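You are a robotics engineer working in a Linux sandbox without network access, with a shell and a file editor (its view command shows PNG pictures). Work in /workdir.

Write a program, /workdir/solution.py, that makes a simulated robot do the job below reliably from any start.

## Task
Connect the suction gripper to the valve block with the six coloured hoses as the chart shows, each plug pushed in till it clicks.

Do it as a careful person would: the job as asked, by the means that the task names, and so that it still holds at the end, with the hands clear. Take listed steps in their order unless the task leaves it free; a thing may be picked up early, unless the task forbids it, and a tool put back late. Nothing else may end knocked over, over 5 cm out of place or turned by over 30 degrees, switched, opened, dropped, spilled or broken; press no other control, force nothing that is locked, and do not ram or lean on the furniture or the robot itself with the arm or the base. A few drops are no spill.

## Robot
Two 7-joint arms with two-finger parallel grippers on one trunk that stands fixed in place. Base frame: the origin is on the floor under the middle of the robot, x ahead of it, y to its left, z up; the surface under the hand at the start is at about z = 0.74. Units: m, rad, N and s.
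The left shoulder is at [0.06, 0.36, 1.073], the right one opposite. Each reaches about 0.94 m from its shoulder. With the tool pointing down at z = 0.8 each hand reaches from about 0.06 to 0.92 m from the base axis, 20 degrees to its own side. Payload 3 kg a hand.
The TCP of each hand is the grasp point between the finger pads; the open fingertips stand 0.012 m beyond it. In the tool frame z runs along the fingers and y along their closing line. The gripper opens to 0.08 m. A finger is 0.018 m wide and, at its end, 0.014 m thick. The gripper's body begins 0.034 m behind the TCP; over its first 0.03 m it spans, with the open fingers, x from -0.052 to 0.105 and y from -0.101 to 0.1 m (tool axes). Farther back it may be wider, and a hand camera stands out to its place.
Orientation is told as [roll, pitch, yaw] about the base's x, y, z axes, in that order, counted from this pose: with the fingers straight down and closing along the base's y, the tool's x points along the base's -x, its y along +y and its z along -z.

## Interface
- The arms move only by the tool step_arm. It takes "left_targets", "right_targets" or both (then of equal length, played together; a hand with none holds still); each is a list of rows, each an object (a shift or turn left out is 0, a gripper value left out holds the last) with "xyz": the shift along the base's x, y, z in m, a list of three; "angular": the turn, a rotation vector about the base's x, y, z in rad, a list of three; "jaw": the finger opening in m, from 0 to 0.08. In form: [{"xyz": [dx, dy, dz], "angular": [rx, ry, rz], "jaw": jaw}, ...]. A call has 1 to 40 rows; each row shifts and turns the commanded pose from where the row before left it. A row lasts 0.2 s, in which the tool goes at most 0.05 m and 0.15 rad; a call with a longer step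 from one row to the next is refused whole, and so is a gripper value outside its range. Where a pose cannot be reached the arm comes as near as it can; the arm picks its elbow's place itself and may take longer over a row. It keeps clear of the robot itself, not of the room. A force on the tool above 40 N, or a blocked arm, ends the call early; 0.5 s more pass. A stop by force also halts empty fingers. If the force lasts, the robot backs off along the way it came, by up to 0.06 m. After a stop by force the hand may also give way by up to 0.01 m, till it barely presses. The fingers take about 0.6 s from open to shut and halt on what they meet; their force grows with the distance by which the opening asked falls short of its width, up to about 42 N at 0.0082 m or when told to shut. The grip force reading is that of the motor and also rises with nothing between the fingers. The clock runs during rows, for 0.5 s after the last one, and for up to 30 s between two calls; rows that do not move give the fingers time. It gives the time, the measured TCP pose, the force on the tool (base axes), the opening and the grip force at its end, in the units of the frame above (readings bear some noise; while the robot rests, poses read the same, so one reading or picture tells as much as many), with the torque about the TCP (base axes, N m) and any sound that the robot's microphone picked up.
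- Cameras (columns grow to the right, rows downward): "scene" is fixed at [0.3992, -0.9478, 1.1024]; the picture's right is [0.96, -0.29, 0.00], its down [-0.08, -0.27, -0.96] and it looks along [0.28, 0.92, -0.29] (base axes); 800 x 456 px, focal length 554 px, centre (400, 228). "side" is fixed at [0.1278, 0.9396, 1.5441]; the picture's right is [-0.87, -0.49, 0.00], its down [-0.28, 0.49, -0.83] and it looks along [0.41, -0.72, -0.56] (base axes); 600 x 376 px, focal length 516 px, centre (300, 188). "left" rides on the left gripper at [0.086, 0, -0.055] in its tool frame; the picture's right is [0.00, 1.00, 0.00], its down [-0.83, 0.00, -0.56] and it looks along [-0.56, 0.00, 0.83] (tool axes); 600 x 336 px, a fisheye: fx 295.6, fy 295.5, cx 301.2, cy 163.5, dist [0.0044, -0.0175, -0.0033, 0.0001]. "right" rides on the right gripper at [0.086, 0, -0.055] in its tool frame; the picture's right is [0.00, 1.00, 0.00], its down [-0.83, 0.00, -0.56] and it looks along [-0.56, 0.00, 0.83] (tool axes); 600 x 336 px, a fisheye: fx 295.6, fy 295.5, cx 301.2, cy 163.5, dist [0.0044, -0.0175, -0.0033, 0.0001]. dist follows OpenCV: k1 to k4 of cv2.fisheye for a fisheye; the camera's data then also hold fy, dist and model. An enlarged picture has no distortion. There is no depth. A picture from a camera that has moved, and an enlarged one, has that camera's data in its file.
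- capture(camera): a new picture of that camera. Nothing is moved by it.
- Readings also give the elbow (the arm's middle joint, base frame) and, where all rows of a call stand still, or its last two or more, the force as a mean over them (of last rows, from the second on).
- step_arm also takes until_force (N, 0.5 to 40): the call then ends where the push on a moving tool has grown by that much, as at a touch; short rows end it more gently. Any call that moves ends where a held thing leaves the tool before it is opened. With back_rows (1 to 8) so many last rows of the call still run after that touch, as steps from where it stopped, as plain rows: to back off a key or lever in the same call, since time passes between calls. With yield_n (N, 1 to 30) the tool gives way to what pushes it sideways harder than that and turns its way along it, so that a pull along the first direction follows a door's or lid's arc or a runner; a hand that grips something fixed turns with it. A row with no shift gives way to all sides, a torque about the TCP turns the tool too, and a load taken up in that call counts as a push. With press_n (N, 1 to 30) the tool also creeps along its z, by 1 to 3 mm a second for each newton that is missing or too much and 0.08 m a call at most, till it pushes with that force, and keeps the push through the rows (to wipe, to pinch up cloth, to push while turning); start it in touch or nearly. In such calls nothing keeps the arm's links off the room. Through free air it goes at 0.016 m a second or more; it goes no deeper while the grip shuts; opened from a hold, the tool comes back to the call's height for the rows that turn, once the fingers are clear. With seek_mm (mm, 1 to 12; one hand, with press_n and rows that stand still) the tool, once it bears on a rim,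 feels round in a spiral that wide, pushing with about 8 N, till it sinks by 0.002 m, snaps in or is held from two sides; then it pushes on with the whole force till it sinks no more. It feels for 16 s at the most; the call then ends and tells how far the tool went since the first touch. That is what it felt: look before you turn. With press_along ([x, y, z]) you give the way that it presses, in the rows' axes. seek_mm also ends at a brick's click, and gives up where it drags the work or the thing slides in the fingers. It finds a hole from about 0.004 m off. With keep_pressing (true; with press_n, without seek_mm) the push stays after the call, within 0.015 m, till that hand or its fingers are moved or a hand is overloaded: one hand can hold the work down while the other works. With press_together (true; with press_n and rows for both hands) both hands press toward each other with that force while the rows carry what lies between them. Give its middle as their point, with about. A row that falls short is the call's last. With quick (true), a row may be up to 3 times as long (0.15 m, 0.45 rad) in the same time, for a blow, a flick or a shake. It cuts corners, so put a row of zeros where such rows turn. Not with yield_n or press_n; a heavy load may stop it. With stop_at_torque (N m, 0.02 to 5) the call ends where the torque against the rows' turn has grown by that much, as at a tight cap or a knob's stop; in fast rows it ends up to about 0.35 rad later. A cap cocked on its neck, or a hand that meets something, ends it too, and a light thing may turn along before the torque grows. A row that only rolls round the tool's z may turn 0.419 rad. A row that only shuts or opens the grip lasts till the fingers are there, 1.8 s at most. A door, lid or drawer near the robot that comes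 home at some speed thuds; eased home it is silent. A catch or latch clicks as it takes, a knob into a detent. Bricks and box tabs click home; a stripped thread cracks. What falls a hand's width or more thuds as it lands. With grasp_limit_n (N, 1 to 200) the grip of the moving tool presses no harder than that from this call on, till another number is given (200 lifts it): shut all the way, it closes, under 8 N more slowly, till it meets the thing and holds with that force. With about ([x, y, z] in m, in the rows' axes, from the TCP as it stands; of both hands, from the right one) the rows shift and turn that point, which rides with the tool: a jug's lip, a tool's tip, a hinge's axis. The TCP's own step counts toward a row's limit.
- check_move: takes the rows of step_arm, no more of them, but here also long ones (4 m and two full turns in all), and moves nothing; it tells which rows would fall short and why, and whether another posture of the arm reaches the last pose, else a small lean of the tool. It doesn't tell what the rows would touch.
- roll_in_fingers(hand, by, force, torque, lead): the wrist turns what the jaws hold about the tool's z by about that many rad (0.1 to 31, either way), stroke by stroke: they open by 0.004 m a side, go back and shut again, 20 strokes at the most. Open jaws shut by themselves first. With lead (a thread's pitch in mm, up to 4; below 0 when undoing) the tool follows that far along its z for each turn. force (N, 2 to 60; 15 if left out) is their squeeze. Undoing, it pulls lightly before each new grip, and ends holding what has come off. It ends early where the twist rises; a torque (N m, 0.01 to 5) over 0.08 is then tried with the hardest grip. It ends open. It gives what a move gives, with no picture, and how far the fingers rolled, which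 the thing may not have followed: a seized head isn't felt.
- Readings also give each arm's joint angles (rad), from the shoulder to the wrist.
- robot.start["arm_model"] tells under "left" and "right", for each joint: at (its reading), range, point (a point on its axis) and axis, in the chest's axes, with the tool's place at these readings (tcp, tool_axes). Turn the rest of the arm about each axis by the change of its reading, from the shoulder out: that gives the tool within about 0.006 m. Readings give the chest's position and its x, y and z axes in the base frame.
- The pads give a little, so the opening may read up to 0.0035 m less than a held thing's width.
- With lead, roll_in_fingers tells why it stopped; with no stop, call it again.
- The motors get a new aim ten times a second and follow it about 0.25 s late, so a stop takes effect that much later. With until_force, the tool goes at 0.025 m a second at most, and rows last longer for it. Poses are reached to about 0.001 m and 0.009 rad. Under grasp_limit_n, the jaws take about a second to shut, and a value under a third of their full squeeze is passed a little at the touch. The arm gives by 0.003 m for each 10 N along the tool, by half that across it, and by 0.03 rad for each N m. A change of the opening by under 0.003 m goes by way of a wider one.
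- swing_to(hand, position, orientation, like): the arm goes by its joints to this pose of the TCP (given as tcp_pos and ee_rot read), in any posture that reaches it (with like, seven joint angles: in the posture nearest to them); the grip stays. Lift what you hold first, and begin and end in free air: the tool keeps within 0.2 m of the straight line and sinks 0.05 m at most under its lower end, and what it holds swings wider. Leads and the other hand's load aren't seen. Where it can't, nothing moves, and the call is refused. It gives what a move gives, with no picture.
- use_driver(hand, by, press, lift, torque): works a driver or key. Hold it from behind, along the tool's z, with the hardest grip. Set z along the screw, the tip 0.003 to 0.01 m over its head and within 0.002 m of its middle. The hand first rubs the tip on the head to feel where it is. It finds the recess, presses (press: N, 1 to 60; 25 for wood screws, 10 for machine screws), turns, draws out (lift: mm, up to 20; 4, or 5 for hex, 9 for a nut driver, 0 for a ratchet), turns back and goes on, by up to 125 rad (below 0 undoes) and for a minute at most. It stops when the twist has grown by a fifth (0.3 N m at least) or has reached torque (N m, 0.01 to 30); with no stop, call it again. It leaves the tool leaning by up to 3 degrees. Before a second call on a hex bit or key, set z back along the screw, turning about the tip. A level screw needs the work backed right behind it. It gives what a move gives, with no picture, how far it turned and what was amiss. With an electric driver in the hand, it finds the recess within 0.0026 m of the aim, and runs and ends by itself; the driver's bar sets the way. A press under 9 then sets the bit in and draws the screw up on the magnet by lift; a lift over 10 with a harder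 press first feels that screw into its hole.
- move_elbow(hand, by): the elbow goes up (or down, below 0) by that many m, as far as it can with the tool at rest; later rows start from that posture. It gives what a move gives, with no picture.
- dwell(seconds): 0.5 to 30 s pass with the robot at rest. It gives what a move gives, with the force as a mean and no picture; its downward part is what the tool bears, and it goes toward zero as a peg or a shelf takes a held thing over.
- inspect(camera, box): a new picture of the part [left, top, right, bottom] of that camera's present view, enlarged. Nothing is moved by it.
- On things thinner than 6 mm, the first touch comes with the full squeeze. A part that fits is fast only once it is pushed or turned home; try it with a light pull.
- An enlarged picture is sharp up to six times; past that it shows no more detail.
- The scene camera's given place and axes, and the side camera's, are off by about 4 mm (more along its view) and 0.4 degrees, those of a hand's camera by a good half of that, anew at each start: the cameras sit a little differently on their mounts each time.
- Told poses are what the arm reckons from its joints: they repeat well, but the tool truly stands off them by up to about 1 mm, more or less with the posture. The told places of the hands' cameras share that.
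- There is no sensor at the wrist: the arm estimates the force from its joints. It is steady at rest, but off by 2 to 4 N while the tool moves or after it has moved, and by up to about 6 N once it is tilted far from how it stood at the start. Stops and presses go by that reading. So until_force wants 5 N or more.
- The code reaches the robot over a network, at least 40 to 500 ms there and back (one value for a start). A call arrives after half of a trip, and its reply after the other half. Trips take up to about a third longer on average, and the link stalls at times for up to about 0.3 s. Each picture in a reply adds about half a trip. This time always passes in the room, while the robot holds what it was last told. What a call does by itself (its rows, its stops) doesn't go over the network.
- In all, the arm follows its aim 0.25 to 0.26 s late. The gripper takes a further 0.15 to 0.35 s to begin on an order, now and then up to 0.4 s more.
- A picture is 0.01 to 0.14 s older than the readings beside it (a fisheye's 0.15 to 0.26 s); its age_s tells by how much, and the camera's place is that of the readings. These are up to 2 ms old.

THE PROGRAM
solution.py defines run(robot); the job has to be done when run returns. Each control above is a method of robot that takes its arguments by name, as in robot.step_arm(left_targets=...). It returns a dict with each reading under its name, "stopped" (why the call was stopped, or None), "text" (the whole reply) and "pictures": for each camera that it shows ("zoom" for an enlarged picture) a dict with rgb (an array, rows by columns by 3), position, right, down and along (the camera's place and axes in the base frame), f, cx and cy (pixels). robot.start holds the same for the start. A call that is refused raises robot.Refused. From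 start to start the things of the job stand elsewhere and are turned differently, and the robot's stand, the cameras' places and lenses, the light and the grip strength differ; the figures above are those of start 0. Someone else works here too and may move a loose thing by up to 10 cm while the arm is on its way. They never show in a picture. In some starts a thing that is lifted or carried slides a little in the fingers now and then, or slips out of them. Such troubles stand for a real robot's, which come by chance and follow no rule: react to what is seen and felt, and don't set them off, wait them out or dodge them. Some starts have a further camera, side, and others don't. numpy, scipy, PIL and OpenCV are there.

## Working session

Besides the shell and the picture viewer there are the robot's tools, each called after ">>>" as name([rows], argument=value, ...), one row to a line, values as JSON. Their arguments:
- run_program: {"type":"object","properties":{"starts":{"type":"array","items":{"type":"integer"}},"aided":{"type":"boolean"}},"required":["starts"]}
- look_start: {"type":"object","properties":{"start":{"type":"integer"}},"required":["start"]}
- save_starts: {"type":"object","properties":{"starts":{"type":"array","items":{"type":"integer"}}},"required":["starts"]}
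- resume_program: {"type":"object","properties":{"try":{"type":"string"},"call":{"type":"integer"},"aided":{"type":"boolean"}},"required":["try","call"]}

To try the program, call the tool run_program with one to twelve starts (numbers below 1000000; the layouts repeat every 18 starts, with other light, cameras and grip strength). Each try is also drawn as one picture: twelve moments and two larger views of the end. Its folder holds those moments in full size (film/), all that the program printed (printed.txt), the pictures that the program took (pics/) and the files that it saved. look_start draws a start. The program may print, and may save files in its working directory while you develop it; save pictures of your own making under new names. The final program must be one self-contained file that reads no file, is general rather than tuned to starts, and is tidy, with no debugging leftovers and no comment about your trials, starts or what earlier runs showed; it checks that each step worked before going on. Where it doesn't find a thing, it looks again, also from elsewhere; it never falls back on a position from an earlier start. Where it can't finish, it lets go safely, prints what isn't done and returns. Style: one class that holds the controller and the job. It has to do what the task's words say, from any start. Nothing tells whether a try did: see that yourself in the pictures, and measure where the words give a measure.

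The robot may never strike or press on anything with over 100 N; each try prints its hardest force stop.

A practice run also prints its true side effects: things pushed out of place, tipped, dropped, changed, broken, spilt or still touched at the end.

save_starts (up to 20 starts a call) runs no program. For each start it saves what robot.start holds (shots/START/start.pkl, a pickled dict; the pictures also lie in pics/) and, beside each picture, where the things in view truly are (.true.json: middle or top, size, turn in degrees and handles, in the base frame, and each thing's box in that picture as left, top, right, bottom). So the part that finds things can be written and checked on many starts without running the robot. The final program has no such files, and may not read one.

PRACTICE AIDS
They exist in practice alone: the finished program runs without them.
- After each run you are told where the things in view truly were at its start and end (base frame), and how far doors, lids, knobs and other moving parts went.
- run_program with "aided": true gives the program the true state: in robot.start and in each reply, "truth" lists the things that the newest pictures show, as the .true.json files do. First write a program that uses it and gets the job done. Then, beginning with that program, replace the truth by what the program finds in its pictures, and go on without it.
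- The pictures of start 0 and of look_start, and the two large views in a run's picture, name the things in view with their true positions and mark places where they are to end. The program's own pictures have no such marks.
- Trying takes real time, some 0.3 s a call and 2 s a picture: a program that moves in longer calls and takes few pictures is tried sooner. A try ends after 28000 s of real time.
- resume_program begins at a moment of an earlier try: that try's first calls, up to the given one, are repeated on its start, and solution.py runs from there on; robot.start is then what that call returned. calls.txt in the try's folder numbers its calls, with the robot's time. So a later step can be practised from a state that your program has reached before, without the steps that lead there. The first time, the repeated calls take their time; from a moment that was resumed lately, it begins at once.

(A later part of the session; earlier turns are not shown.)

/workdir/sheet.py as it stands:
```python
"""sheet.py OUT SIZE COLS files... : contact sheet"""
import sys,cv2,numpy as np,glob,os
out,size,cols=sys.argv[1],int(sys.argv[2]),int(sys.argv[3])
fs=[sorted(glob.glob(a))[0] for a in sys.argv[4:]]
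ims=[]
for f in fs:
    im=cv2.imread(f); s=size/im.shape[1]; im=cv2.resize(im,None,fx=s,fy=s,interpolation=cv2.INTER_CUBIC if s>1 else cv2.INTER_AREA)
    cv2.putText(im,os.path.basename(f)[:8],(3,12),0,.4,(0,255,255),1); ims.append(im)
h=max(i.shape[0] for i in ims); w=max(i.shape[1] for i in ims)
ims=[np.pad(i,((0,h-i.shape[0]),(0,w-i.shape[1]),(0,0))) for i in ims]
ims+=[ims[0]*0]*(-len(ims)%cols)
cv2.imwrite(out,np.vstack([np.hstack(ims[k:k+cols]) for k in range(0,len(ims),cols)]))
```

```bash
cd /workdir && W=170 ./hl 023 215 | grep -v "ends " | head -80; W=250 ./hl 023 215 300 362 -a
```

```text
23 NEXT blue call 15 m001
23 take r: blue plug [.773 -.441 .753 1.636 0.] c=1.68 > rp c=1.68 1.55 m002
44 laying r: ([.635, -.441, .774, 1.571, 0. ,])
65 take r: blue READY [.637 -.446 .755 -1.95 .26] c=.00 > rR c=.00 1.38 m004
83 drawing [.633 -.66 .835 -1.571 .26] 3.8
83 take l: blue plug [.536 .069 .753 -.517 0.] d=-.014 c=1.73 > lp d=-.014 c=1.73 1.58 m005
95 laying l: ([.635, .444, .773, -1.571, 0. ,]), r: ([.635, -.137, .82 , -1.571, .26 ,])
115 drawing [.635 -.181 .835 -1.571 .26] .82
115 take l: blue READY [.63 .444 .755 1.757 .26] c=.00 > lR c=.00 1.47 m007 | IN l | IN r
175 NEXT yellow call 71 m008
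175 take l: yellow READY [.759 .386 .755 1.464 .26] c=.00 > lR c=.00 1.24 m009
195 drawing [.704 .537 .835 1.54 .26] .91
201 drawing [.705 .578 .835 1.514 .26] 1.64
201 take r: yellow SHALLOW [.668 -.047 .757 -1.704 .1] c=.30
209 close r None 1.46 m011
219 drawing [.705 .577 .835 1.514 .26] 1.64
230 drawing None inf
230 take r: yellow SHALLOW [.664 -.009 .757 -1.694 .1] c=.30
238 close r None 1.46 m014
244 drawing None inf
244 take r: yellow SHALLOW [.664 -.009 .757 -1.676 .1] c=1.80
252 close r None 1.44 m016
252 RELAY [([.71, .55, .9]), ([.71, .55, 1.24]), ([.63, .48, 1.39]), ([.63, .03, 1.39]), ([.63, .04, 1.31]), ([.63, .17, 1.2]), ([.63, .33, 1.05]), ([.63, .47, .92]), ([.
287 drawing None inf
287 take r: yellow plug [.62 -.028 .756 1.252 0.] c=1.98 > rp c=1.98 1.29 m018
305 laying r: ([.635, -.421, .777, 1.571, 0. ,]), l: ([.635, .14 , .82 , 1.571, .26 ,])
328 drawing [.633 .177 .835 1.565 .26] .82
328 take r: yellow READY [.624 -.448 .755 -1.747 .26] c=.00
[right hand out of reach, approached as far as the arm can: row 24 (row 24: joint 3, 7 at its end (1 is at the shoulder); short by .027 m and .017 rad)]
337 !! take a move ended early (it fell short)
337 Trying again: a move ended early (it fell short).
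342 SWING right [2.431, .382, -2.328, 2.445, .33, .991, -.117] [.007, -.264, .126, 2.452, .04, .953, .108] None
352 drawing [.633 .177 .835 1.565 .26] .82
362 drawing [.633 .215 .835 1.57 .26] .82
362 take r: yellow READY [.627 -.41 .755 -1.733 .26] c=.00 > rR c=.00 1.36 m022 | IN l | IN r
422 NEXT black call 155 m023
422 take l: black plug [.718 .296 .756 1.507 -.8] c=2.08 > lp d=-.014 c=1.83 1.57 m024
444 laying l: ([.635, .444, .775, 1.571, -.2 ,])
465 take l: black READY [.632 .418 .755 1.581 .26] c=.00 > lR c=.00 1.46 m026
482 drawing [.64 .509 .835 1.688 .26] .86
487 drawing [.641 .551 .835 1.671 .26] 1.29
487 take r: black READY [.707 -.071 .755 -1.371 .26] c=.00 > rR c=.00 1.44 m028 | IN l | IN r
548 NEXT orange call 203 m029
548 take l: orange READY [.607 .291 .755 1.468 .26] c=.00 > lR c=.00 1.49 m030
566 drawing [.622 .319 .835 1.629 .26] 2.62
566 take r: orange SHALLOW [.661 -.306 .757 -1.474 .1] c=1.80 > rS c=1.80 1.25 m031 | IN r | IN l
622 NEXT red call 232 m032
622 take l: red READY [.665 .344 .755 1.443 .26] c=.00, r: red READY [.562 -.246 .755 -1.673 .26] c=.00 > lR c=.00 1.49 m033 > rR c=.00 1.44 m034 | IN l | IN r
693 NEXT green call 261 m035
693 take l: green READY [.573 .236 .755 1.52 .26] c=.00, r: green READY [.582 -.359 .755 -1.785 .26] c=.00 > lR c=.00 1.46 m036 > rR c=.00 1.45 m037 | IN l | IN r
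758 check_ports
763 plugs_shown blue: 1.0, red: 1.0, yellow: 1.0, green: 1.0, black: 1.0, orange: 1.0
763 plugs_shown blue: 1.0, red: 1.0, yellow: 1.0, green: 1.0, black: 1.0, orange: 1.0
768 END wall 1362
300 #111 r n=2 [.6208, -.0269, .7761] [.002, -.002, 1.297] err [0. .6 -.4] F [-1.5, -1.1, -.9] w .0256 J [2.8 -1.2 -2.1 1.7 -1.2 1. -.1]
303 #112 r n=12 {'until_force': 8} [.6213, -.0272, .7575] [.004, -.002, 1.298] err [.5 .3 1.] F [-2.3, .5, 1.5] w .0256 J [2.8 -1.2 -2.1 1.7 -1.2 1. -.1]
305 #113 r n=1 [.6214, -.0271, .7572] [.004, .0, 1.298] err [.6 .4 .7] F [-1.9, 1.4, 1.8] w .0122 J [2.8 -1.2 -2.1 1.7 -1.2 1. -.1]
305 gripped r .0122
305 lay_out right
305 laying {'r': ([.635, -.421, .777, 1.571, 0. ,]), 'l': ([.635, .14 , .82 , 1.571, .26 ,])}
312 #114 l n=34 [.635, .1412, .8205] [-.004, -.26, 1.576] err [.1 1.6 .5] F [1.7, -1.1, -.3] w .0125 J [.9 .7 -.5 1.9 .1 .8 2.]
312 #114 r n=34 [.6347, -.4202, .7764] [.0, .0, 1.571] err [-.2 .5 -.8] F [-1.1, -.7, -.2] w .0122 J [2. -1.1 -2.1 2. -1.3 1. -.9]
315 #115 r n=7 {'until_force': 8} [.6345, -.4204, .7597] [.0, .0, 1.571] err [-.4 .3 -.5] F [.0, .1, -2.7] w .0122 J [2. -1.1 -2.1 2. -1.3 .9 -.9]
316 #116 r n=1 [.6347, -.4195, .76] [.0, .0, 1.571] err [-.2 1.2 -.2] F [-.9, .3, -2.0] w .0241 J [2. -1.1 -2.1 2. -1.3 .9 -.9]
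318 #117 r n=5 [.6341, -.4202, .8893] [.0, .0, 1.571] err [-.8 .5 -.7] F [-2.9, .8, -2.4] w .0241 J [1.9 -.9 -1.8 2. -1.1 1.1 -1.]
324 #118 r n=20 [.4998, -.2983, 1.0352] [.002, -.002, .003] err [-1.1 1.4 .2] F [-.3, .5, .0] w .0796 J [1.3 -.6 -1.1 2.4 -.6 1.1 .6]
328 #120 r n=12 [.6235, -.468, 1.0346] [.003, .197, .005] err [-1.4 1.7 -.4] F [-.3, .6, -3.3] w .0796 J [1.9 -.6 -1.8 1.8 -.6 1.4 .2]
328 ends yellow {'r': (([.622, -.459]), 2.37)}
328 m019_map
328 drawing [.633 .177 .835 1.565 .26] .82
328 take {'r': 'yellow READY [.624 -.448 .755 -1.747 .26] d=.009 jaw=.026 c=.00'}
337 #122 r n=25 [.6242, -.4481, .8405] [-.014, -.25, -1.731] err [.1 .2 25.8] F [.6, -.8, -4.1] w .0256 J [2.7 -.5 -2.9 2.1 -.6 .7 2.1]
['right hand out of reach, approached as far as the arm can: row 24 (row 24: joint 3, 7 at its end (1 is at the shoulder); short by .027 m and .017 rad)']
337 !! take a move ended early (it fell short)
337 Trying again: a move ended early (it fell short).
342 #123 r n=22 [.5014, -.299, 1.0357] [.0, .0, -.003] err [.5 .7 .7] F [-.8, .5, -1.3] w .0794 J [2.4 .4 -2.3 2.4 .3 1. -.1]
342 SWING right [2.431, .382, -2.328, 2.445, .33, .991, -.117] [.007, -.264, .126, 2.452, .04, .953, .108] None
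352 #126 r n=12 [.6244, -.4697, 1.034] [.0, .199, .0] err [-.5 -0. -1.] F [-1.4, -.2, -3.0] w .0794 J [-.1 .2 -0. 1.8 -0. 1.3 -.2]
352 ends yellow {'r': (([.623, -.459]), 2.4)}
352 m020_map
352 drawing [.633 .177 .835 1.565 .26] .82
352 draw left [.6328 .1774 .835 1.5654 .26]
355 #128 l n=5 [.6327, .1793, .8353] [-.004, -.26, 1.576] err [-.1 1.9 .3] F [1.7, -.7, -1.7] w .0125 J [.9 .6 -.6 2. .1 .7 1.9]
358 #129 r n=12 [.5002, -.2996, 1.0347] [.003, -.002, .002] err [-.7 .1 -.3] F [.9, -1.0, -2.3] w .0794 J [0. -.3 .1 2.5 0. .9 .1]
```

```bash
cd /workdir && python sheet.py v/a.png 400 3 runs/023_start215/m011_close.jpg runs/023_start215/m014_close.jpg runs/023_start215/m016_close.jpg runs/023_start218/m023_close.jpg runs/023_start215/m031_close.jpg runs/023_start215/m018_close.jpg
```

```text
(no output)
```

View /workdir/v/a.png

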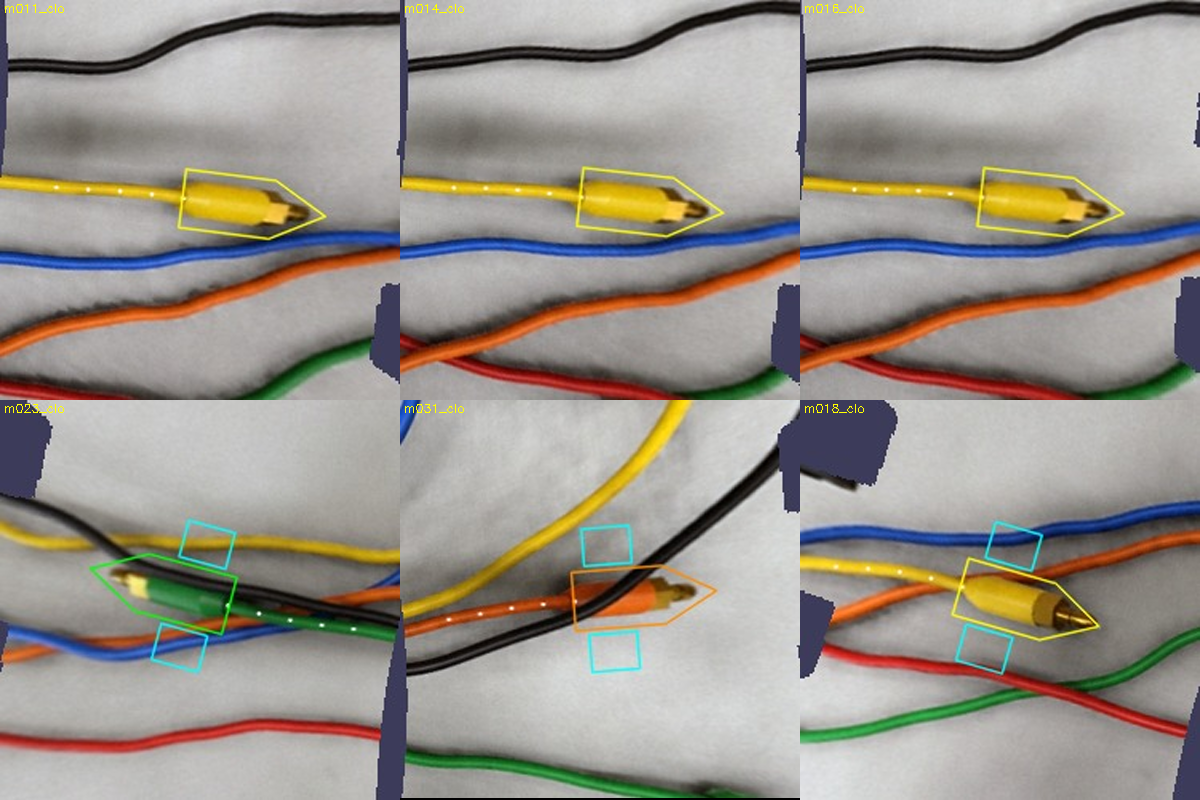

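>>> run_program(starts=[300,301,302,303,304,305,306,307,308,309,310,311])

```text
start 300: the program ran to its end; ended at 481 s after 235 calls; force stops 0; side effects: none; picture: runs/024_start300/film.png
truly, at the start (base frame, m): blue hose middle [0.76, 0.017, 0.743]; blue hose plug middle [0.743, 0.328, 0.747], turned -173.0 degrees; blue hose plug middle [0.758, -0.294, 0.747], turned 179.0 degrees; red hose middle [0.601, -0.037, 0.744]; red hose plug middle [0.66, 0.269, 0.747], turned 172.0 degrees; red hose plug middle [0.543, -0.343, 0.747], turned 170.0 degrees; yellow hose middle [0.701, 0.003, 0.743]; yellow hose plug middle [0.716, 0.314, 0.747], turned 177.0 degrees; yellow hose plug middle [0.686, -0.308, 0.747], turned 177.0 degrees; green hose middle [0.631, -0.126, 0.743]; green hose plug middle [0.587, 0.182, 0.747], turned -169.0 degrees; green hose plug middle [0.648, -0.436, 0.747], turned -177.0 degrees; black hose middle [0.738, -0.062, 0.743]; black hose plug middle [0.729, 0.249, 0.747], turned -178.0 degrees; black hose plug middle [0.746, -0.373, 0.747], turned -178.0 degrees; orange hose middle [0.661, 0.034, 0.744]
truly, at the end (base frame, m): blue hose middle [0.668, 0.005, 0.755]; blue hose plug middle [0.764, 0.249, 0.776], turned 92.0 degrees; blue hose plug middle [0.764, -0.236, 0.776], turned -90.0 degrees; red hose middle [0.629, 0.03, 0.757]; red hose plug middle [0.764, 0.212, 0.776], turned 90.0 degrees; red hose plug middle [0.764, -0.16, 0.776], turned -90.0 degrees; yellow hose middle [0.669, -0.066, 0.756]; yellow hose plug middle [0.764, 0.173, 0.776], turned 91.0 degrees; yellow hose plug middle [0.764, -0.312, 0.776], turned -91.0 degrees; green hose middle [0.621, -0.032, 0.757]; green hose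 plug middle [0.764, 0.136, 0.776], turned 91.0 degrees; green hose plug middle [0.764, -0.198, 0.775], turned -90.0 degrees; black hose middle [0.649, -0.129, 0.756]; black hose plug middle [0.764, 0.097, 0.776], turned -89.0 degrees; black hose plug middle [0.762, -0.35, 0.776], turned 89.0 degrees; orange hose middle [0.623, -0.096, 0.755]
All six hoses are connected.
clock 481.3 wall 994

start 301: the program ran to its end; ended at 494 s after 213 calls; force stops 0; side effects: none; picture: runs/024_start301/film.png
truly, at the start (base frame, m): blue hose middle [0.668, -0.103, 0.743]; blue hose plug middle [0.666, 0.208, 0.747], turned -180.0 degrees; blue hose plug middle [0.67, -0.415, 0.747], turned -180.0 degrees; red hose middle [0.556, -0.005, 0.743]; red hose plug middle [0.561, 0.306, 0.747], turned 179.0 degrees; red hose plug middle [0.551, -0.317, 0.747], turned 179.0 degrees; yellow hose middle [0.692, -0.023, 0.743]; yellow hose plug middle [0.698, 0.289, 0.747], turned 179.0 degrees; yellow hose plug middle [0.686, -0.334, 0.747], turned 179.0 degrees; green hose middle [0.577, -0.125, 0.743]; green hose plug middle [0.598, 0.185, 0.747], turned 176.0 degrees; green hose plug middle [0.556, -0.436, 0.747], turned 176.0 degrees; black hose middle [0.714, -0.105, 0.743]; black hose plug middle [0.723, 0.206, 0.747], turned 178.0 degrees; black hose plug middle [0.705, -0.416, 0.747], turned 178.0 degrees; orange hose middle [0.537, 0.057, 0.743]
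truly, at the end (base frame, m): blue hose middle [0.67, 0.008, 0.753]; blue hose plug middle [0.764, 0.25, 0.776], turned 90.0 degrees; blue hose plug middle [0.764, -0.236, 0.775], turned -91.0 degrees; red hose middle [0.628, 0.025, 0.757]; red hose plug middle [0.764, 0.212, 0.776], turned 90.0 degrees; red hose plug middle [0.764, -0.16, 0.776], turned -90.0 degrees; yellow hose middle [0.668, -0.068, 0.755]; yellow hose plug middle [0.764, 0.174, 0.776], turned 90.0 degrees; yellow hose plug middle [0.764, -0.312, 0.776], turned -91.0 degrees; green hose middle [0.621, -0.032, 0.754]; green hose plug middle [0.764, 0.135, 0.776], turned 91.0 degrees; green hose plug middle [0.763, -0.198, 0.775], turned -90.0 degrees; black hose middle [0.651, -0.126, 0.754]; black hose plug middle [0.764, 0.097, 0.776], turned 91.0 degrees; black hose plug middle [0.763, -0.35, 0.776], turned -91.0 degrees; orange hose middle [0.621, -0.108, 0.755]
All six hoses are connected.
clock 494.2 wall 960

start 302: the program ran to its end; ended at 465 s after 212 calls; force stops 0; side effects: none; picture: runs/024_start302/film.png
truly, at the start (base frame, m): blue hose middle [0.669, -0.12, 0.743]; blue hose plug middle [0.67, 0.192, 0.747], turned 179.0 degrees; blue hose plug middle [0.669, -0.431, 0.747], turned 180.0 degrees; red hose middle [0.566, 0.02, 0.743]; red hose plug middle [0.599, 0.324, 0.747], turned 163.0 degrees; red hose plug middle [0.617, -0.282, 0.747], turned -164.0 degrees; yellow hose middle [0.699, 0.003, 0.743]; yellow hose plug middle [0.691, 0.314, 0.747], turned -178.0 degrees; yellow hose plug middle [0.707, -0.308, 0.747], turned -178.0 degrees; green hose middle [0.598, -0.08, 0.745]; green hose plug middle [0.646, 0.227, 0.747],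 turned 176.0 degrees; green hose plug middle [0.542, -0.386, 0.747], turned 173.0 degrees; black hose middle [0.743, 0.009, 0.743]; black hose plug middle [0.725, 0.32, 0.747], turned -177.0 degrees; black hose plug middle [0.761, -0.302, 0.747], turned -177.0 degrees; orange hose middle [0.646, -0.001, 0.743]
truly, at the end (base frame, m): blue hose middle [0.673, -0.003, 0.759]; blue hose plug middle [0.764, 0.249, 0.776], turned 91.0 degrees; blue hose plug middle [0.764, -0.236, 0.776], turned -91.0 degrees; red hose middle [0.627, 0.025, 0.757]; red hose plug middle [0.764, 0.212, 0.775], turned 90.0 degrees; red hose plug middle [0.764, -0.16, 0.776], turned -90.0 degrees; yellow hose middle [0.669, -0.067, 0.754]; yellow hose plug middle [0.764, 0.173, 0.776], turned 91.0 degrees; yellow hose plug middle [0.764, -0.312, 0.776], turned -91.0 degrees; green hose middle [0.622, -0.026, 0.756]; green hose plug middle [0.764, 0.136, 0.776], turned 90.0 degrees; green hose plug middle [0.764, -0.198, 0.776], turned -90.0 degrees; black hose middle [0.659, -0.114, 0.754]; black hose plug middle [0.764, 0.097, 0.776], turned 91.0 degrees; black hose plug middle [0.764, -0.35, 0.776], turned -91.0 degrees; orange hose middle [0.636, -0.077, 0.754]
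All six hoses are connected.
clock 464.8 wall 959

start 303: the program ran to its end; ended at 484 s after 224 calls; force stops 0; side effects: none; picture: runs/024_start303/film.png
truly, at the start (base frame, m): blue hose middle [0.633, -0.103, 0.743]; blue hose plug middle [0.631, 0.209, 0.747], turned -178.0 degrees; blue hose plug middle [0.629, -0.414, 0.747], turned -179.0 degrees; red hose middle [0.551, -0.083, 0.743]; red hose plug middle [0.551, 0.229, 0.747], turned -180.0 degrees; red hose plug middle [0.552, -0.394, 0.747], turned -180.0 degrees; yellow hose middle [0.702, 0.014, 0.743]; yellow hose plug middle [0.716, 0.322, 0.747], turned 166.0 degrees; yellow hose plug middle [0.699, -0.296, 0.747], turned 178.0 degrees; green hose middle [0.58, -0.009, 0.743]; green hose plug middle [0.566, 0.303, 0.747], turned -177.0 degrees; green hose plug middle [0.595, -0.32, 0.747], turned -177.0 degrees; black hose middle [0.694, -0.095, 0.744]; black hose plug middle [0.736, 0.211, 0.747], turned 167.0 degrees; black hose plug middle [0.682, -0.406, 0.747], turned 178.0 degrees; orange hose middle [0.656, -0.036, 0.743]
truly, at the end (base frame, m): blue hose middle [0.665, 0.003, 0.757]; blue hose plug middle [0.764, 0.249, 0.776], turned 91.0 degrees; blue hose plug middle [0.764, -0.236, 0.776], turned -91.0 degrees; red hose middle [0.628, 0.025, 0.758]; red hose plug middle [0.764, 0.212, 0.776], turned 90.0 degrees; red hose plug middle [0.764, -0.16, 0.776], turned -90.0 degrees; yellow hose middle [0.67, -0.068, 0.753]; yellow hose plug middle [0.764, 0.173, 0.776], turned 91.0 degrees; yellow hose plug middle [0.764, -0.312, 0.776], turned -91.0 degrees; green hose middle [0.621, -0.031, 0.755]; green hose plug middle [0.764, 0.136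, 0.776], turned 90.0 degrees; green hose plug middle [0.763, -0.198, 0.775], turned -90.0 degrees; black hose middle [0.652, -0.124, 0.754]; black hose plug middle [0.764, 0.097, 0.776], turned 91.0 degrees; black hose plug middle [0.764, -0.35, 0.776], turned -90.0 degrees; orange hose middle [0.642, -0.079, 0.756]
All six hoses are connected.
clock 483.9 wall 910

start 304: the program ran to its end; ended at 463 s after 220 calls; force stops 0; side effects: none; picture: runs/024_start304/film.png
truly, at the start (base frame, m): blue hose middle [0.752, 0.029, 0.743]; blue hose plug middle [0.736, 0.34, 0.747], turned -177.0 degrees; blue hose plug middle [0.768, -0.282, 0.747], turned -177.0 degrees; red hose middle [0.555, 0.089, 0.743]; red hose plug middle [0.561, 0.4, 0.747], turned 179.0 degrees; red hose plug middle [0.549, -0.223, 0.747], turned 179.0 degrees; yellow hose middle [0.7, 0.026, 0.743]; yellow hose plug middle [0.697, 0.338, 0.747], turned -179.0 degrees; yellow hose plug middle [0.703, -0.285, 0.747], turned -179.0 degrees; green hose middle [0.566, -0.056, 0.743]; green hose plug middle [0.575, 0.255, 0.747], turned 178.0 degrees; green hose plug middle [0.557, -0.368, 0.747], turned 178.0 degrees; black hose middle [0.733, -0.063, 0.743]; black hose plug middle [0.709, 0.247, 0.747], turned -176.0 degrees; black hose plug middle [0.757, -0.374, 0.747], turned -176.0 degrees; orange hose middle [0.632, -0.069, 0.743]
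truly, at the end (base frame, m): blue hose middle [0.67, 0.002, 0.755]; blue hose plug middle [0.764, 0.249, 0.776], turned 92.0 degrees; blue hose plug middle [0.764, -0.236, 0.776], turned -91.0 degrees; red hose middle [0.628, 0.025, 0.757]; red hose plug middle [0.764, 0.212, 0.776], turned 90.0 degrees; red hose plug middle [0.764, -0.16, 0.776], turned -90.0 degrees; yellow hose middle [0.669, -0.067, 0.756]; yellow hose plug middle [0.763, 0.173, 0.775], turned 91.0 degrees; yellow hose plug middle [0.763, -0.312, 0.775], turned -90.0 degrees; green hose middle [0.622, -0.032, 0.756]; green hose plug middle [0.764, 0.136, 0.776], turned 90.0 degrees; green hose plug middle [0.764, -0.198, 0.776], turned -90.0 degrees; black hose middle [0.662, -0.119, 0.756]; black hose plug middle [0.764, 0.098, 0.776], turned 91.0 degrees; black hose plug middle [0.764, -0.35, 0.776], turned -90.0 degrees; orange hose middle [0.621, -0.108, 0.755]
All six hoses are connected.
clock 463.0 wall 873

start 305: the program ran to its end; ended at 531 s after 254 calls; force stops 0; side effects: none; picture: runs/024_start305/film.png
truly, at the start (base frame, m): blue hose middle [0.726, -0.157, 0.746]; blue hose plug middle [0.539, 0.044, 0.747], turned -104.0 degrees; blue hose plug middle [0.771, -0.45, 0.747], turned -178.0 degrees; red hose middle [0.61, 0.049, 0.744]; red hose plug middle [0.67, 0.353, 0.747], turned 176.0 degrees; red hose plug middle [0.559, -0.256, 0.747], turned 179.0 degrees; yellow hose middle [0.718, 0.087, 0.745]; yellow hose plug middle [0.76, 0.396, 0.747], turned -5.0 degrees; yellow hose plug middle [0.669, -0.22, 0.747], turned -8.0 degrees; green hose middle [0.59, -0.062, 0.743]; green hose plug middle [0.575, 0.246, 0.747], turned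 175.0 degrees; green hose plug middle [0.578, -0.364, 0.747], turned 158.0 degrees; black hose middle [0.726, -0.014, 0.743]; black hose plug middle [0.72, 0.295, 0.747], turned 176.0 degrees; black hose plug middle [0.74, -0.323, 0.747], turned 175.0 degrees; orange hose middle [0.627, -0.009, 0.745]
truly, at the end (base frame, m): blue hose middle [0.669, 0.001, 0.756]; blue hose plug middle [0.764, 0.249, 0.776], turned 91.0 degrees; blue hose plug middle [0.764, -0.236, 0.776], turned -90.0 degrees; red hose middle [0.629, 0.027, 0.756]; red hose plug middle [0.764, 0.212, 0.776], turned 90.0 degrees; red hose plug middle [0.764, -0.16, 0.776], turned -90.0 degrees; yellow hose middle [0.669, -0.07, 0.758]; yellow hose plug middle [0.764, 0.173, 0.776], turned -89.0 degrees; yellow hose plug middle [0.764, -0.312, 0.776], turned 90.0 degrees; green hose middle [0.621, -0.031, 0.758]; green hose plug middle [0.764, 0.136, 0.776], turned 90.0 degrees; green hose plug middle [0.764, -0.198, 0.776], turned -90.0 degrees; black hose middle [0.662, -0.119, 0.756]; black hose plug middle [0.764, 0.098, 0.776], turned 90.0 degrees; black hose plug middle [0.764, -0.35, 0.775], turned -91.0 degrees; orange hose middle [0.622, -0.104, 0.755]
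All six hoses are connected.
clock 530.6 wall 1122

start 306: the program ran to its end; ended at 538 s after 241 calls; force stops 0; side effects: none; picture: runs/024_start306/film.png
truly, at the start (base frame, m): blue hose middle [0.671, -0.115, 0.743]; blue hose plug middle [0.652, 0.196, 0.747], turned -176.0 degrees; blue hose plug middle [0.692, -0.426, 0.747], turned -170.0 degrees; red hose middle [0.569, 0.025, 0.743]; red hose plug middle [0.572, 0.337, 0.747], turned 179.0 degrees; red hose plug middle [0.566, -0.286, 0.747], turned 179.0 degrees; yellow hose middle [0.693, -0.051, 0.743]; yellow hose plug middle [0.685, 0.26, 0.747], turned -179.0 degrees; yellow hose plug middle [0.72, -0.361, 0.747], turned -170.0 degrees; green hose middle [0.615, -0.156, 0.744]; green hose plug middle [0.602, 0.156, 0.747], turned -177.0 degrees; green hose plug middle [0.623, -0.467, 0.747], turned -178.0 degrees; black hose middle [0.735, -0.095, 0.743]; black hose plug middle [0.74, 0.217, 0.747], turned 179.0 degrees; black hose plug middle [0.73, -0.406, 0.747], turned 179.0 degrees; orange hose middle [0.631, 0.024, 0.743]
truly, at the end (base frame, m): blue hose middle [0.67, 0.009, 0.753]; blue hose plug middle [0.764, 0.25, 0.775], turned 90.0 degrees; blue hose plug middle [0.764, -0.236, 0.776], turned -91.0 degrees; red hose middle [0.628, 0.026, 0.756]; red hose plug middle [0.764, 0.212, 0.775], turned 90.0 degrees; red hose plug middle [0.764, -0.16, 0.775], turned -91.0 degrees; yellow hose middle [0.667, -0.069, 0.755]; yellow hose plug middle [0.764, 0.173, 0.776], turned 91.0 degrees; yellow hose plug middle [0.764, -0.312, 0.776], turned -91.0 degrees; green hose middle [0.622, -0.034, 0.755]; green hose plug middle [0.764, 0.136, 0.776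], turned 90.0 degrees; green hose plug middle [0.764, -0.198, 0.776], turned -90.0 degrees; black hose middle [0.649, -0.124, 0.754]; black hose plug middle [0.764, 0.097, 0.776], turned 91.0 degrees; black hose plug middle [0.763, -0.35, 0.776], turned -91.0 degrees; orange hose middle [0.622, -0.106, 0.756]
All six hoses are connected.
clock 537.6 wall 1094

start 307: the program ran to its end; ended at 525 s after 243 calls; force stops 0; side effects: none; picture: runs/024_start307/film.png
truly, at the start (base frame, m): blue hose middle [0.691, -0.191, 0.744]; blue hose plug middle [0.759, 0.11, 0.747], turned 163.0 degrees; blue hose plug middle [0.677, -0.5, 0.747], turned -179.0 degrees; red hose middle [0.551, -0.177, 0.743]; red hose plug middle [0.539, 0.134, 0.747], turned -178.0 degrees; red hose plug middle [0.563, -0.489, 0.747], turned -178.0 degrees; yellow hose middle [0.738, -0.074, 0.743]; yellow hose plug middle [0.695, 0.23, 0.747], turned -179.0 degrees; yellow hose plug middle [0.744, -0.376, 0.747], turned 165.0 degrees; green hose middle [0.606, -0.209, 0.743]; green hose plug middle [0.591, 0.102, 0.747], turned -177.0 degrees; green hose plug middle [0.621, -0.52, 0.747], turned -177.0 degrees; black hose middle [0.715, -0.224, 0.744]; black hose plug middle [0.763, 0.078, 0.747], turned 158.0 degrees; black hose plug middle [0.71, -0.534, 0.747], turned 178.0 degrees; orange hose middle [0.645, -0.034, 0.743]
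truly, at the end (base frame, m): blue hose middle [0.667, -0.1, 0.758]; blue hose plug middle [0.764, 0.149, 0.776], turned 92.0 degrees; blue hose plug middle [0.764, -0.336, 0.776], turned -91.0 degrees; red hose middle [0.628, -0.075, 0.757]; red hose plug middle [0.764, 0.112, 0.775], turned 90.0 degrees; red hose plug middle [0.764, -0.26, 0.776], turned -89.0 degrees; yellow hose middle [0.669, -0.168, 0.753]; yellow hose plug middle [0.764, 0.074, 0.776], turned 91.0 degrees; yellow hose plug middle [0.764, -0.412, 0.776], turned -91.0 degrees; green hose middle [0.621, -0.132, 0.757]; green hose plug middle [0.764, 0.036, 0.776], turned 90.0 degrees; green hose plug middle [0.764, -0.298, 0.776], turned -90.0 degrees; black hose middle [0.657, -0.221, 0.755]; black hose plug middle [0.764, -0.002, 0.776], turned 90.0 degrees; black hose plug middle [0.764, -0.45, 0.776], turned -92.0 degrees; orange hose middle [0.623, -0.202, 0.753]
All six hoses are connected.
clock 524.6 wall 1193

start 308: the program ran to its end; ended at 877 s after 375 calls; force stops 0; side effects: none; picture: runs/024_start308/film.png
truly, at the start (base frame, m): blue hose middle [0.667, -0.11, 0.745]; blue hose plug middle [0.657, 0.202, 0.747], turned -176.0 degrees; blue hose plug middle [0.669, -0.421, 0.747], turned 180.0 degrees; red hose middle [0.567, 0.019, 0.743]; red hose plug middle [0.574, 0.331, 0.747], turned 175.0 degrees; red hose plug middle [0.563, -0.293, 0.747], turned 179.0 degrees; yellow hose middle [0.723, 0.08, 0.743]; yellow hose plug middle [0.741, 0.39, 0.747], turned 176.0 degrees; yellow hose plug middle [0.69, -0.23, 0.747], turned 176.0 degrees; green hose middle [0.601, -0.056, 0.746]; green hose plug middle [0.675, 0.243, 0.749],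 turned 158.0 degrees; green hose plug middle [0.582, -0.365, 0.747], turned -180.0 degrees; black hose middle [0.752, -0.117, 0.744]; black hose plug middle [0.682, 0.182, 0.747], turned -156.0 degrees; black hose plug middle [0.763, -0.426, 0.747], turned -177.0 degrees; orange hose middle [0.702, 0.081, 0.746]
truly, at the end (base frame, m): blue hose middle [0.667, 0.002, 0.761]; blue hose plug middle [0.764, 0.249, 0.776], turned -89.0 degrees; blue hose plug middle [0.764, -0.236, 0.775], turned 90.0 degrees; red hose middle [0.629, 0.029, 0.756]; red hose plug middle [0.764, 0.212, 0.776], turned 90.0 degrees; red hose plug middle [0.763, -0.16, 0.776], turned -90.0 degrees; yellow hose middle [0.669, -0.068, 0.755]; yellow hose plug middle [0.764, 0.173, 0.776], turned 91.0 degrees; yellow hose plug middle [0.764, -0.312, 0.776], turned -91.0 degrees; green hose middle [0.622, -0.022, 0.755]; green hose plug middle [0.764, 0.136, 0.776], turned 90.0 degrees; green hose plug middle [0.763, -0.198, 0.776], turned -89.0 degrees; black hose middle [0.649, -0.13, 0.754]; black hose plug middle [0.764, 0.097, 0.776], turned 91.0 degrees; black hose plug middle [0.763, -0.35, 0.776], turned -91.0 degrees; orange hose middle [0.634, -0.116, 0.754]
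All six hoses are connected.
clock 876.6 wall 2134

start 309: the program ran to its end; ended at 421 s after 199 calls; force stops 0; side effects: none; picture: runs/024_start309/film.png
truly, at the start (base frame, m): blue hose middle [0.697, -0.139, 0.744]; blue hose plug middle [0.721, 0.162, 0.747], turned 157.0 degrees; blue hose plug middle [0.718, -0.448, 0.747], turned 178.0 degrees; red hose middle [0.542, 0.088, 0.743]; red hose plug middle [0.55, 0.399, 0.747], turned 179.0 degrees; red hose plug middle [0.525, -0.223, 0.747], turned 173.0 degrees; yellow hose middle [0.722, 0.074, 0.745]; yellow hose plug middle [0.738, 0.384, 0.747], turned -178.0 degrees; yellow hose plug middle [0.641, -0.22, 0.747], turned 150.0 degrees; green hose middle [0.566, 0.001, 0.743]; green hose plug middle [0.592, 0.311, 0.747], turned 175.0 degrees; green hose plug middle [0.538, -0.309, 0.747], turned 172.0 degrees; black hose middle [0.666, -0.07, 0.743]; black hose plug middle [0.662, 0.241, 0.747], turned 179.0 degrees; black hose plug middle [0.676, -0.382, 0.747], turned -179.0 degrees; orange hose middle [0.662, -0.01, 0.748]
truly, at the end (base frame, m): blue hose middle [0.669, 0.0, 0.758]; blue hose plug middle [0.764, 0.249, 0.776], turned 91.0 degrees; blue hose plug middle [0.764, -0.236, 0.776], turned -91.0 degrees; red hose middle [0.628, 0.024, 0.758]; red hose plug middle [0.764, 0.212, 0.776], turned 90.0 degrees; red hose plug middle [0.764, -0.16, 0.776], turned -90.0 degrees; yellow hose middle [0.669, -0.069, 0.756]; yellow hose plug middle [0.764, 0.173, 0.776], turned 91.0 degrees; yellow hose plug middle [0.763, -0.312, 0.776], turned -91.0 degrees; green hose middle [0.621, -0.03, 0.756]; green hose plug middle [0.764, 0.136, 0.776],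 turned 90.0 degrees; green hose plug middle [0.764, -0.198, 0.776], turned -91.0 degrees; black hose middle [0.662, -0.117, 0.759]; black hose plug middle [0.764, 0.098, 0.776], turned 90.0 degrees; black hose plug middle [0.764, -0.35, 0.776], turned -90.0 degrees; orange hose middle [0.645, -0.082, 0.759]
All six hoses are connected.
clock 420.5 wall 869

start 310: the program ran to its end; ended at 726 s after 344 calls; force stops 1, the hardest at 40 N; side effects: none; picture: runs/024_start310/film.png
truly, at the start (base frame, m): blue hose middle [0.753, -0.151, 0.743]; blue hose plug middle [0.744, 0.161, 0.747], turned -176.0 degrees; blue hose plug middle [0.784, -0.459, 0.747], turned -165.0 degrees; red hose middle [0.568, 0.023, 0.743]; red hose plug middle [0.596, 0.333, 0.747], turned 175.0 degrees; red hose plug middle [0.523, -0.285, 0.747], turned 166.0 degrees; yellow hose middle [0.721, 0.019, 0.743]; yellow hose plug middle [0.738, 0.33, 0.747], turned 177.0 degrees; yellow hose plug middle [0.707, -0.291, 0.747], turned -176.0 degrees; green hose middle [0.605, -0.147, 0.744]; green hose plug middle [0.594, 0.162, 0.747], turned -174.0 degrees; green hose plug middle [0.657, -0.45, 0.747], turned -157.0 degrees; black hose middle [0.707, 0.056, 0.745]; black hose plug middle [0.657, 0.363, 0.747], turned -172.0 degrees; black hose plug middle [0.741, -0.251, 0.747], turned 176.0 degrees; orange hose middle [0.612, -0.088, 0.743]
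truly, at the end (base frame, m): blue hose middle [0.673, 0.001, 0.757]; blue hose plug middle [0.764, 0.249, 0.776], turned 91.0 degrees; blue hose plug middle [0.764, -0.236, 0.776], turned -91.0 degrees; red hose middle [0.628, 0.023, 0.757]; red hose plug middle [0.764, 0.211, 0.776], turned 91.0 degrees; red hose plug middle [0.764, -0.16, 0.776], turned -90.0 degrees; yellow hose middle [0.672, -0.064, 0.756]; yellow hose plug middle [0.764, 0.173, 0.776], turned 91.0 degrees; yellow hose plug middle [0.764, -0.312, 0.776], turned -91.0 degrees; green hose middle [0.622, -0.025, 0.76]; green hose plug middle [0.764, 0.136, 0.776], turned 90.0 degrees; green hose plug middle [0.764, -0.198, 0.776], turned -90.0 degrees; black hose middle [0.692, -0.012, 0.769]; black hose plug middle [0.764, 0.098, 0.775], turned 89.0 degrees; black hose plug middle [0.694, -0.247, 0.75], turned -110.0 degrees; orange hose middle [0.622, -0.108, 0.754]
Not connected: black.
clock 726.0 wall 1576

start 311: the program ran to its end; ended at 518 s after 235 calls; force stops 0; side effects: none; picture: runs/024_start311/film.png
truly, at the start (base frame, m): blue hose middle [0.657, -0.072, 0.744]; blue hose plug middle [0.594, 0.23, 0.747], turned -160.0 degrees; blue hose plug middle [0.658, -0.381, 0.747], turned 179.0 degrees; red hose middle [0.556, -0.057, 0.743]; red hose plug middle [0.557, 0.255, 0.747], turned 180.0 degrees; red hose plug middle [0.555, -0.368, 0.747], turned 180.0 degrees; yellow hose middle [0.69, 0.098, 0.743]; yellow hose plug middle [0.655, 0.407, 0.747], turned -176.0 degrees; yellow hose plug middle [0.701, -0.211, 0.747], turned -177.0 degrees; green hose middle [0.604, -0.119, 0.743]; green hose plug middle [0.591, 0.192, 0.747], turned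 -175.0 degrees; green hose plug middle [0.614, -0.431, 0.747], turned -178.0 degrees; black hose middle [0.719, -0.051, 0.743]; black hose plug middle [0.729, 0.26, 0.747], turned 178.0 degrees; black hose plug middle [0.709, -0.363, 0.747], turned 178.0 degrees; orange hose middle [0.664, 0.062, 0.744]
truly, at the end (base frame, m): blue hose middle [0.67, 0.007, 0.759]; blue hose plug middle [0.764, 0.25, 0.776], turned 91.0 degrees; blue hose plug middle [0.764, -0.236, 0.776], turned -90.0 degrees; red hose middle [0.628, 0.024, 0.757]; red hose plug middle [0.764, 0.212, 0.776], turned 90.0 degrees; red hose plug middle [0.764, -0.16, 0.776], turned -90.0 degrees; yellow hose middle [0.665, -0.07, 0.755]; yellow hose plug middle [0.764, 0.174, 0.776], turned 90.0 degrees; yellow hose plug middle [0.764, -0.312, 0.776], turned -91.0 degrees; green hose middle [0.622, -0.031, 0.755]; green hose plug middle [0.764, 0.136, 0.776], turned 90.0 degrees; green hose plug middle [0.764, -0.198, 0.776], turned -90.0 degrees; black hose middle [0.651, -0.124, 0.754]; black hose plug middle [0.764, 0.098, 0.776], turned 90.0 degrees; black hose plug middle [0.764, -0.35, 0.776], turned -91.0 degrees; orange hose middle [0.646, -0.085, 0.756]
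All six hoses are connected.
clock 518.0 wall 1091
```

```bash
cd /workdir; W=190 ./hl 024 310 | grep -v "ends " | cut -c1-230 | head -150
```

```text
18 NEXT orange call 15 m001
18 take r: orange hose [.558 -.264 .752 .745 0.] d=.119 jaw=.016 c=2.68 > rh d=.119 c=2.68 m002
35 laying r: ([.635, -.432, .773, 1.571, 0. ,])
51 BROUGHT IN
56 NEXT black call 29 m003
56 take l: black READY [.66 .349 .755 1.683 .26] c=.00 > lR c=.00 1.46 m004
76 drawing [.667 .508 .835 1.689 .26] 1.19
81 drawing [.668 .552 .835 1.686 .26] 1.33
81 take r: black SHALLOW [.737 -.071 .757 -1.535 .1] c=.30 > rS c=.30 1.5 m006 | IN r
[the right tool went since the first touch: [.0043, .0001, .0027]]
[stopped in row 11 (right hand): the force on the tool passed its limit at 40 N (the readings are from after the stop); the commanded pose is now the measured one] | IN l
152 NEXT blue call 64 m007
152 take r: blue plug [.78 -.447 .753 1.803 0.] c=1.68 > rp c=1.68 1.58 m008
172 laying r: ([.715, -.482, .773, 1.571, 0. ,])
191 take r: blue READY [.713 -.483 .755 -1.555 .26] c=.00 > rR c=.00 1.48 m010
207 drawing [.707 -.6 .835 -1.613 .26] 1.8
212 drawing [.705 -.661 .835 -1.571 .26] 3.8
212 take l: blue SHALLOW [.741 -.015 .757 1.532 .1] c=.30 > lS c=.30 1.52 m012 | IN l | IN r
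263 NEXT yellow call 111 m013
263 take l: yellow plug [.738 .321 .754 1.495 -.2] c=1.78 > lR c=.00 1.38 m014
281 drawing [.706 .523 .835 1.598 .15] .91
287 drawing [.705 .563 .835 1.587 .15] 1.64
287 take r: yellow READY [.715 -.062 .755 -1.607 .26] c=.00 > rR c=.00 1.51 m016 | IN l | IN r
338 NEXT green call 143 m017
338 take r: green READY [.667 -.444 .755 -1.469 .26] c=.00, l: green SHALLOW [.6 .15 .757 1.726 .1] c=.30 > rR c=.00 1.46 m018 > lS c=.30 1.5 m019 | IN l | IN r
401 NEXT orange call 173 m020
401 take r: orange READY [.65 -.541 .755 -1.467 .26] c=.00, l: orange SHALLOW [.635 .055 .757 1.532 .1] c=.30 > rR c=.00 1.51 m021
417 close l None 1.49 m022
426 drawing [.651 -.661 .835 -1.571 .26] 3.8
437 drawing None inf
437 take l: orange SHALLOW [.631 -.071 .757 1.563 .1] c=1.80 > lS c=1.80 1.27 m025
[heard: pop] | IN l
[the left tool went since the first touch: [.0117, .0017, .001], stopped in row 3 (left hand): it sank and bears again, or is held from two sides; the commanded pose is now the measured one] | IN r
494 check_ports
498 plugs_shown blue: 1.0, red: .0, yellow: 1.0, green: 1.0, black: .99, orange: 1.0
498 plugs_shown blue: 1.0, red: .0, yellow: 1.0, green: 1.0, black: .26, orange: 1.0
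501 plugs_shown blue: 1.0, red: .0, yellow: 1.0, green: 1.0, black: .85, orange: 1.0
501 plugs_shown blue: 1.0, red: .0, yellow: 1.0, green: 1.0, black: .3, orange: 1.0
505 NEXT black call 221 m026
505 pull_out left black
519 MISSED l None
548 Trying again: the plugs of the black hose could not be got at.
548 put_down
561 NEXT red call 257 m032
561 take l: red READY [.595 .321 .755 1.529 .26] c=.00, r: red READY [.526 -.271 .755 -1.734 .26] c=.00 > lR c=.00 1.49 m033 > rS c=.30 1.47 m034 | IN r | IN l
647 !! next_hose no loose hose was found that can be taken
647 Trying again: no loose hose was found that can be taken.
647 put_down
672 !! next_hose no loose hose was found that can be taken
672 Trying again: no loose hose was found that can be taken.
672 put_down
696 !! next_hose no loose hose was found that can be taken
696 Trying again: no loose hose was found that can be taken.
696 put_down
721 !! next_hose no loose hose was found that can be taken
721 Trying again: no loose hose was found that can be taken.
721 put_down
726 END wall 1576
```

```bash
cd /workdir && grep -n -A12 "push_in r black" runs/024_start300/log.txt | cut -c1-250; grep plugs_shown runs/024_start300/log.txt
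```

```text
135: 188.0 push_in r black seat [ 0.7541 -0.3498  0.7863 -0.0005  0.1     0.    ]
136- 189.4     #92 r n=4  [0.7326, -0.3505, 0.8058] [0.003, -0.099, 0.003] err [-0.5 -0.7 -0.5] F [1.1, 1.4, -0.7] w 0.0125 J [-0.2  0.7  0.2  1.8 -0.3  0.6  0.2]
137- 190.6     #93 r n=3  [0.7328, -0.3511, 0.786] [0.003, -0.099, 0.003] err [-0.3 -1.3 -0.3] F [-0.4, 0.6, 1.4] w 0.0125 J [-0.2  0.8  0.2  1.8 -0.3  0.5  0.2]
138- 191.5     #94 r n=2  [0.7328, -0.3497, 0.7859] [0.003, -0.099, 0.003] err [-0.3  0.1 -0.4] F [-1.1, 0.2, -0.1] w 0.0125 J [-0.2  0.8  0.2  1.8 -0.3  0.5  0.2]
139- 195.5     #95 r n=17 {'until_force': 23} [0.7593, -0.3504, 0.7823] [0.002, -0.087, 0.002] err [-4.8 -0.6 -4. ] F [-10.9, -0.8, -4.0] w 0.0125 J [-0.2  0.8  0.2  1.6 -0.3  0.6  0.2]
140-            ['heard: snap']
141- 197.4     #96 r n=1  [0.7593, -0.3504, 0.7824] [0.002, -0.087, 0.002] err [-4.8 -0.6 -3.9] F [-1.0, 0.7, 0.0] w 0.0246 J [-0.2  0.8  0.2  1.6 -0.3  0.6  0.2]
142- 198.7     #97 r n=4  [0.7633, -0.349, 0.8904] [0.002, -0.101, 0.0] err [-0.8  0.8  0.4] F [-1.2, -0.1, -0.2] w 0.0246 J [-0.2  0.6  0.2  1.7 -0.2  0.8  0.1]
143- 202.1     #98 r n=14  [0.4995, -0.499, 1.0351] [-0.003, 0.0, 0.002] err [-0.7  0.8  0.1] F [0.4, 0.4, -0.8] w 0.0246 J [-0.5 -0.2  0.2  2.4  0.   0.9 -0.3]
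144- 202.1 push_in l black seat [0.7523 0.0982 0.7831 0.004  0.26   0.    ]
145- 203.6     #99 l n=4  [0.7316, 0.0977, 0.8036] [0.002, -0.26, 0.009] err [ 0.3 -0.4  0.5] F [0.0, 1.7, 0.5] w 0.0125 J [ 0.7  0.8 -0.3  1.7  0.3  0.4  0.3]
146- 204.7     #100 l n=3  [0.7315, 0.0978, 0.7826] [0.002, -0.26, 0.009] err [ 0.2 -0.3 -0.5] F [-0.6, 0.6, 2.1] w 0.0125 J [ 0.7  0.9 -0.3  1.6  0.3  0.4  0.3]
147- 208.6     #101 l n=17 {'until_force': 23} [0.7528, 0.0981, 0.7839] [0.005, -0.248, 0.008] err [-9.5 -0.1  0.8] F [-0.9, 1.8, 0.5] w 0.0125 J [ 0.6  0.9 -0.3  1.5  0.3  0.5  0.3]
 478.0 plugs_shown {'blue': 1.0, 'red': 1.0, 'yellow': 1.0, 'green': 1.0, 'black': 1.0, 'orange': 1.0}
 478.0 plugs_shown {'blue': 1.0, 'red': 1.0, 'yellow': 1.0, 'green': 1.0, 'black': 0.96, 'orange': 1.0}
```

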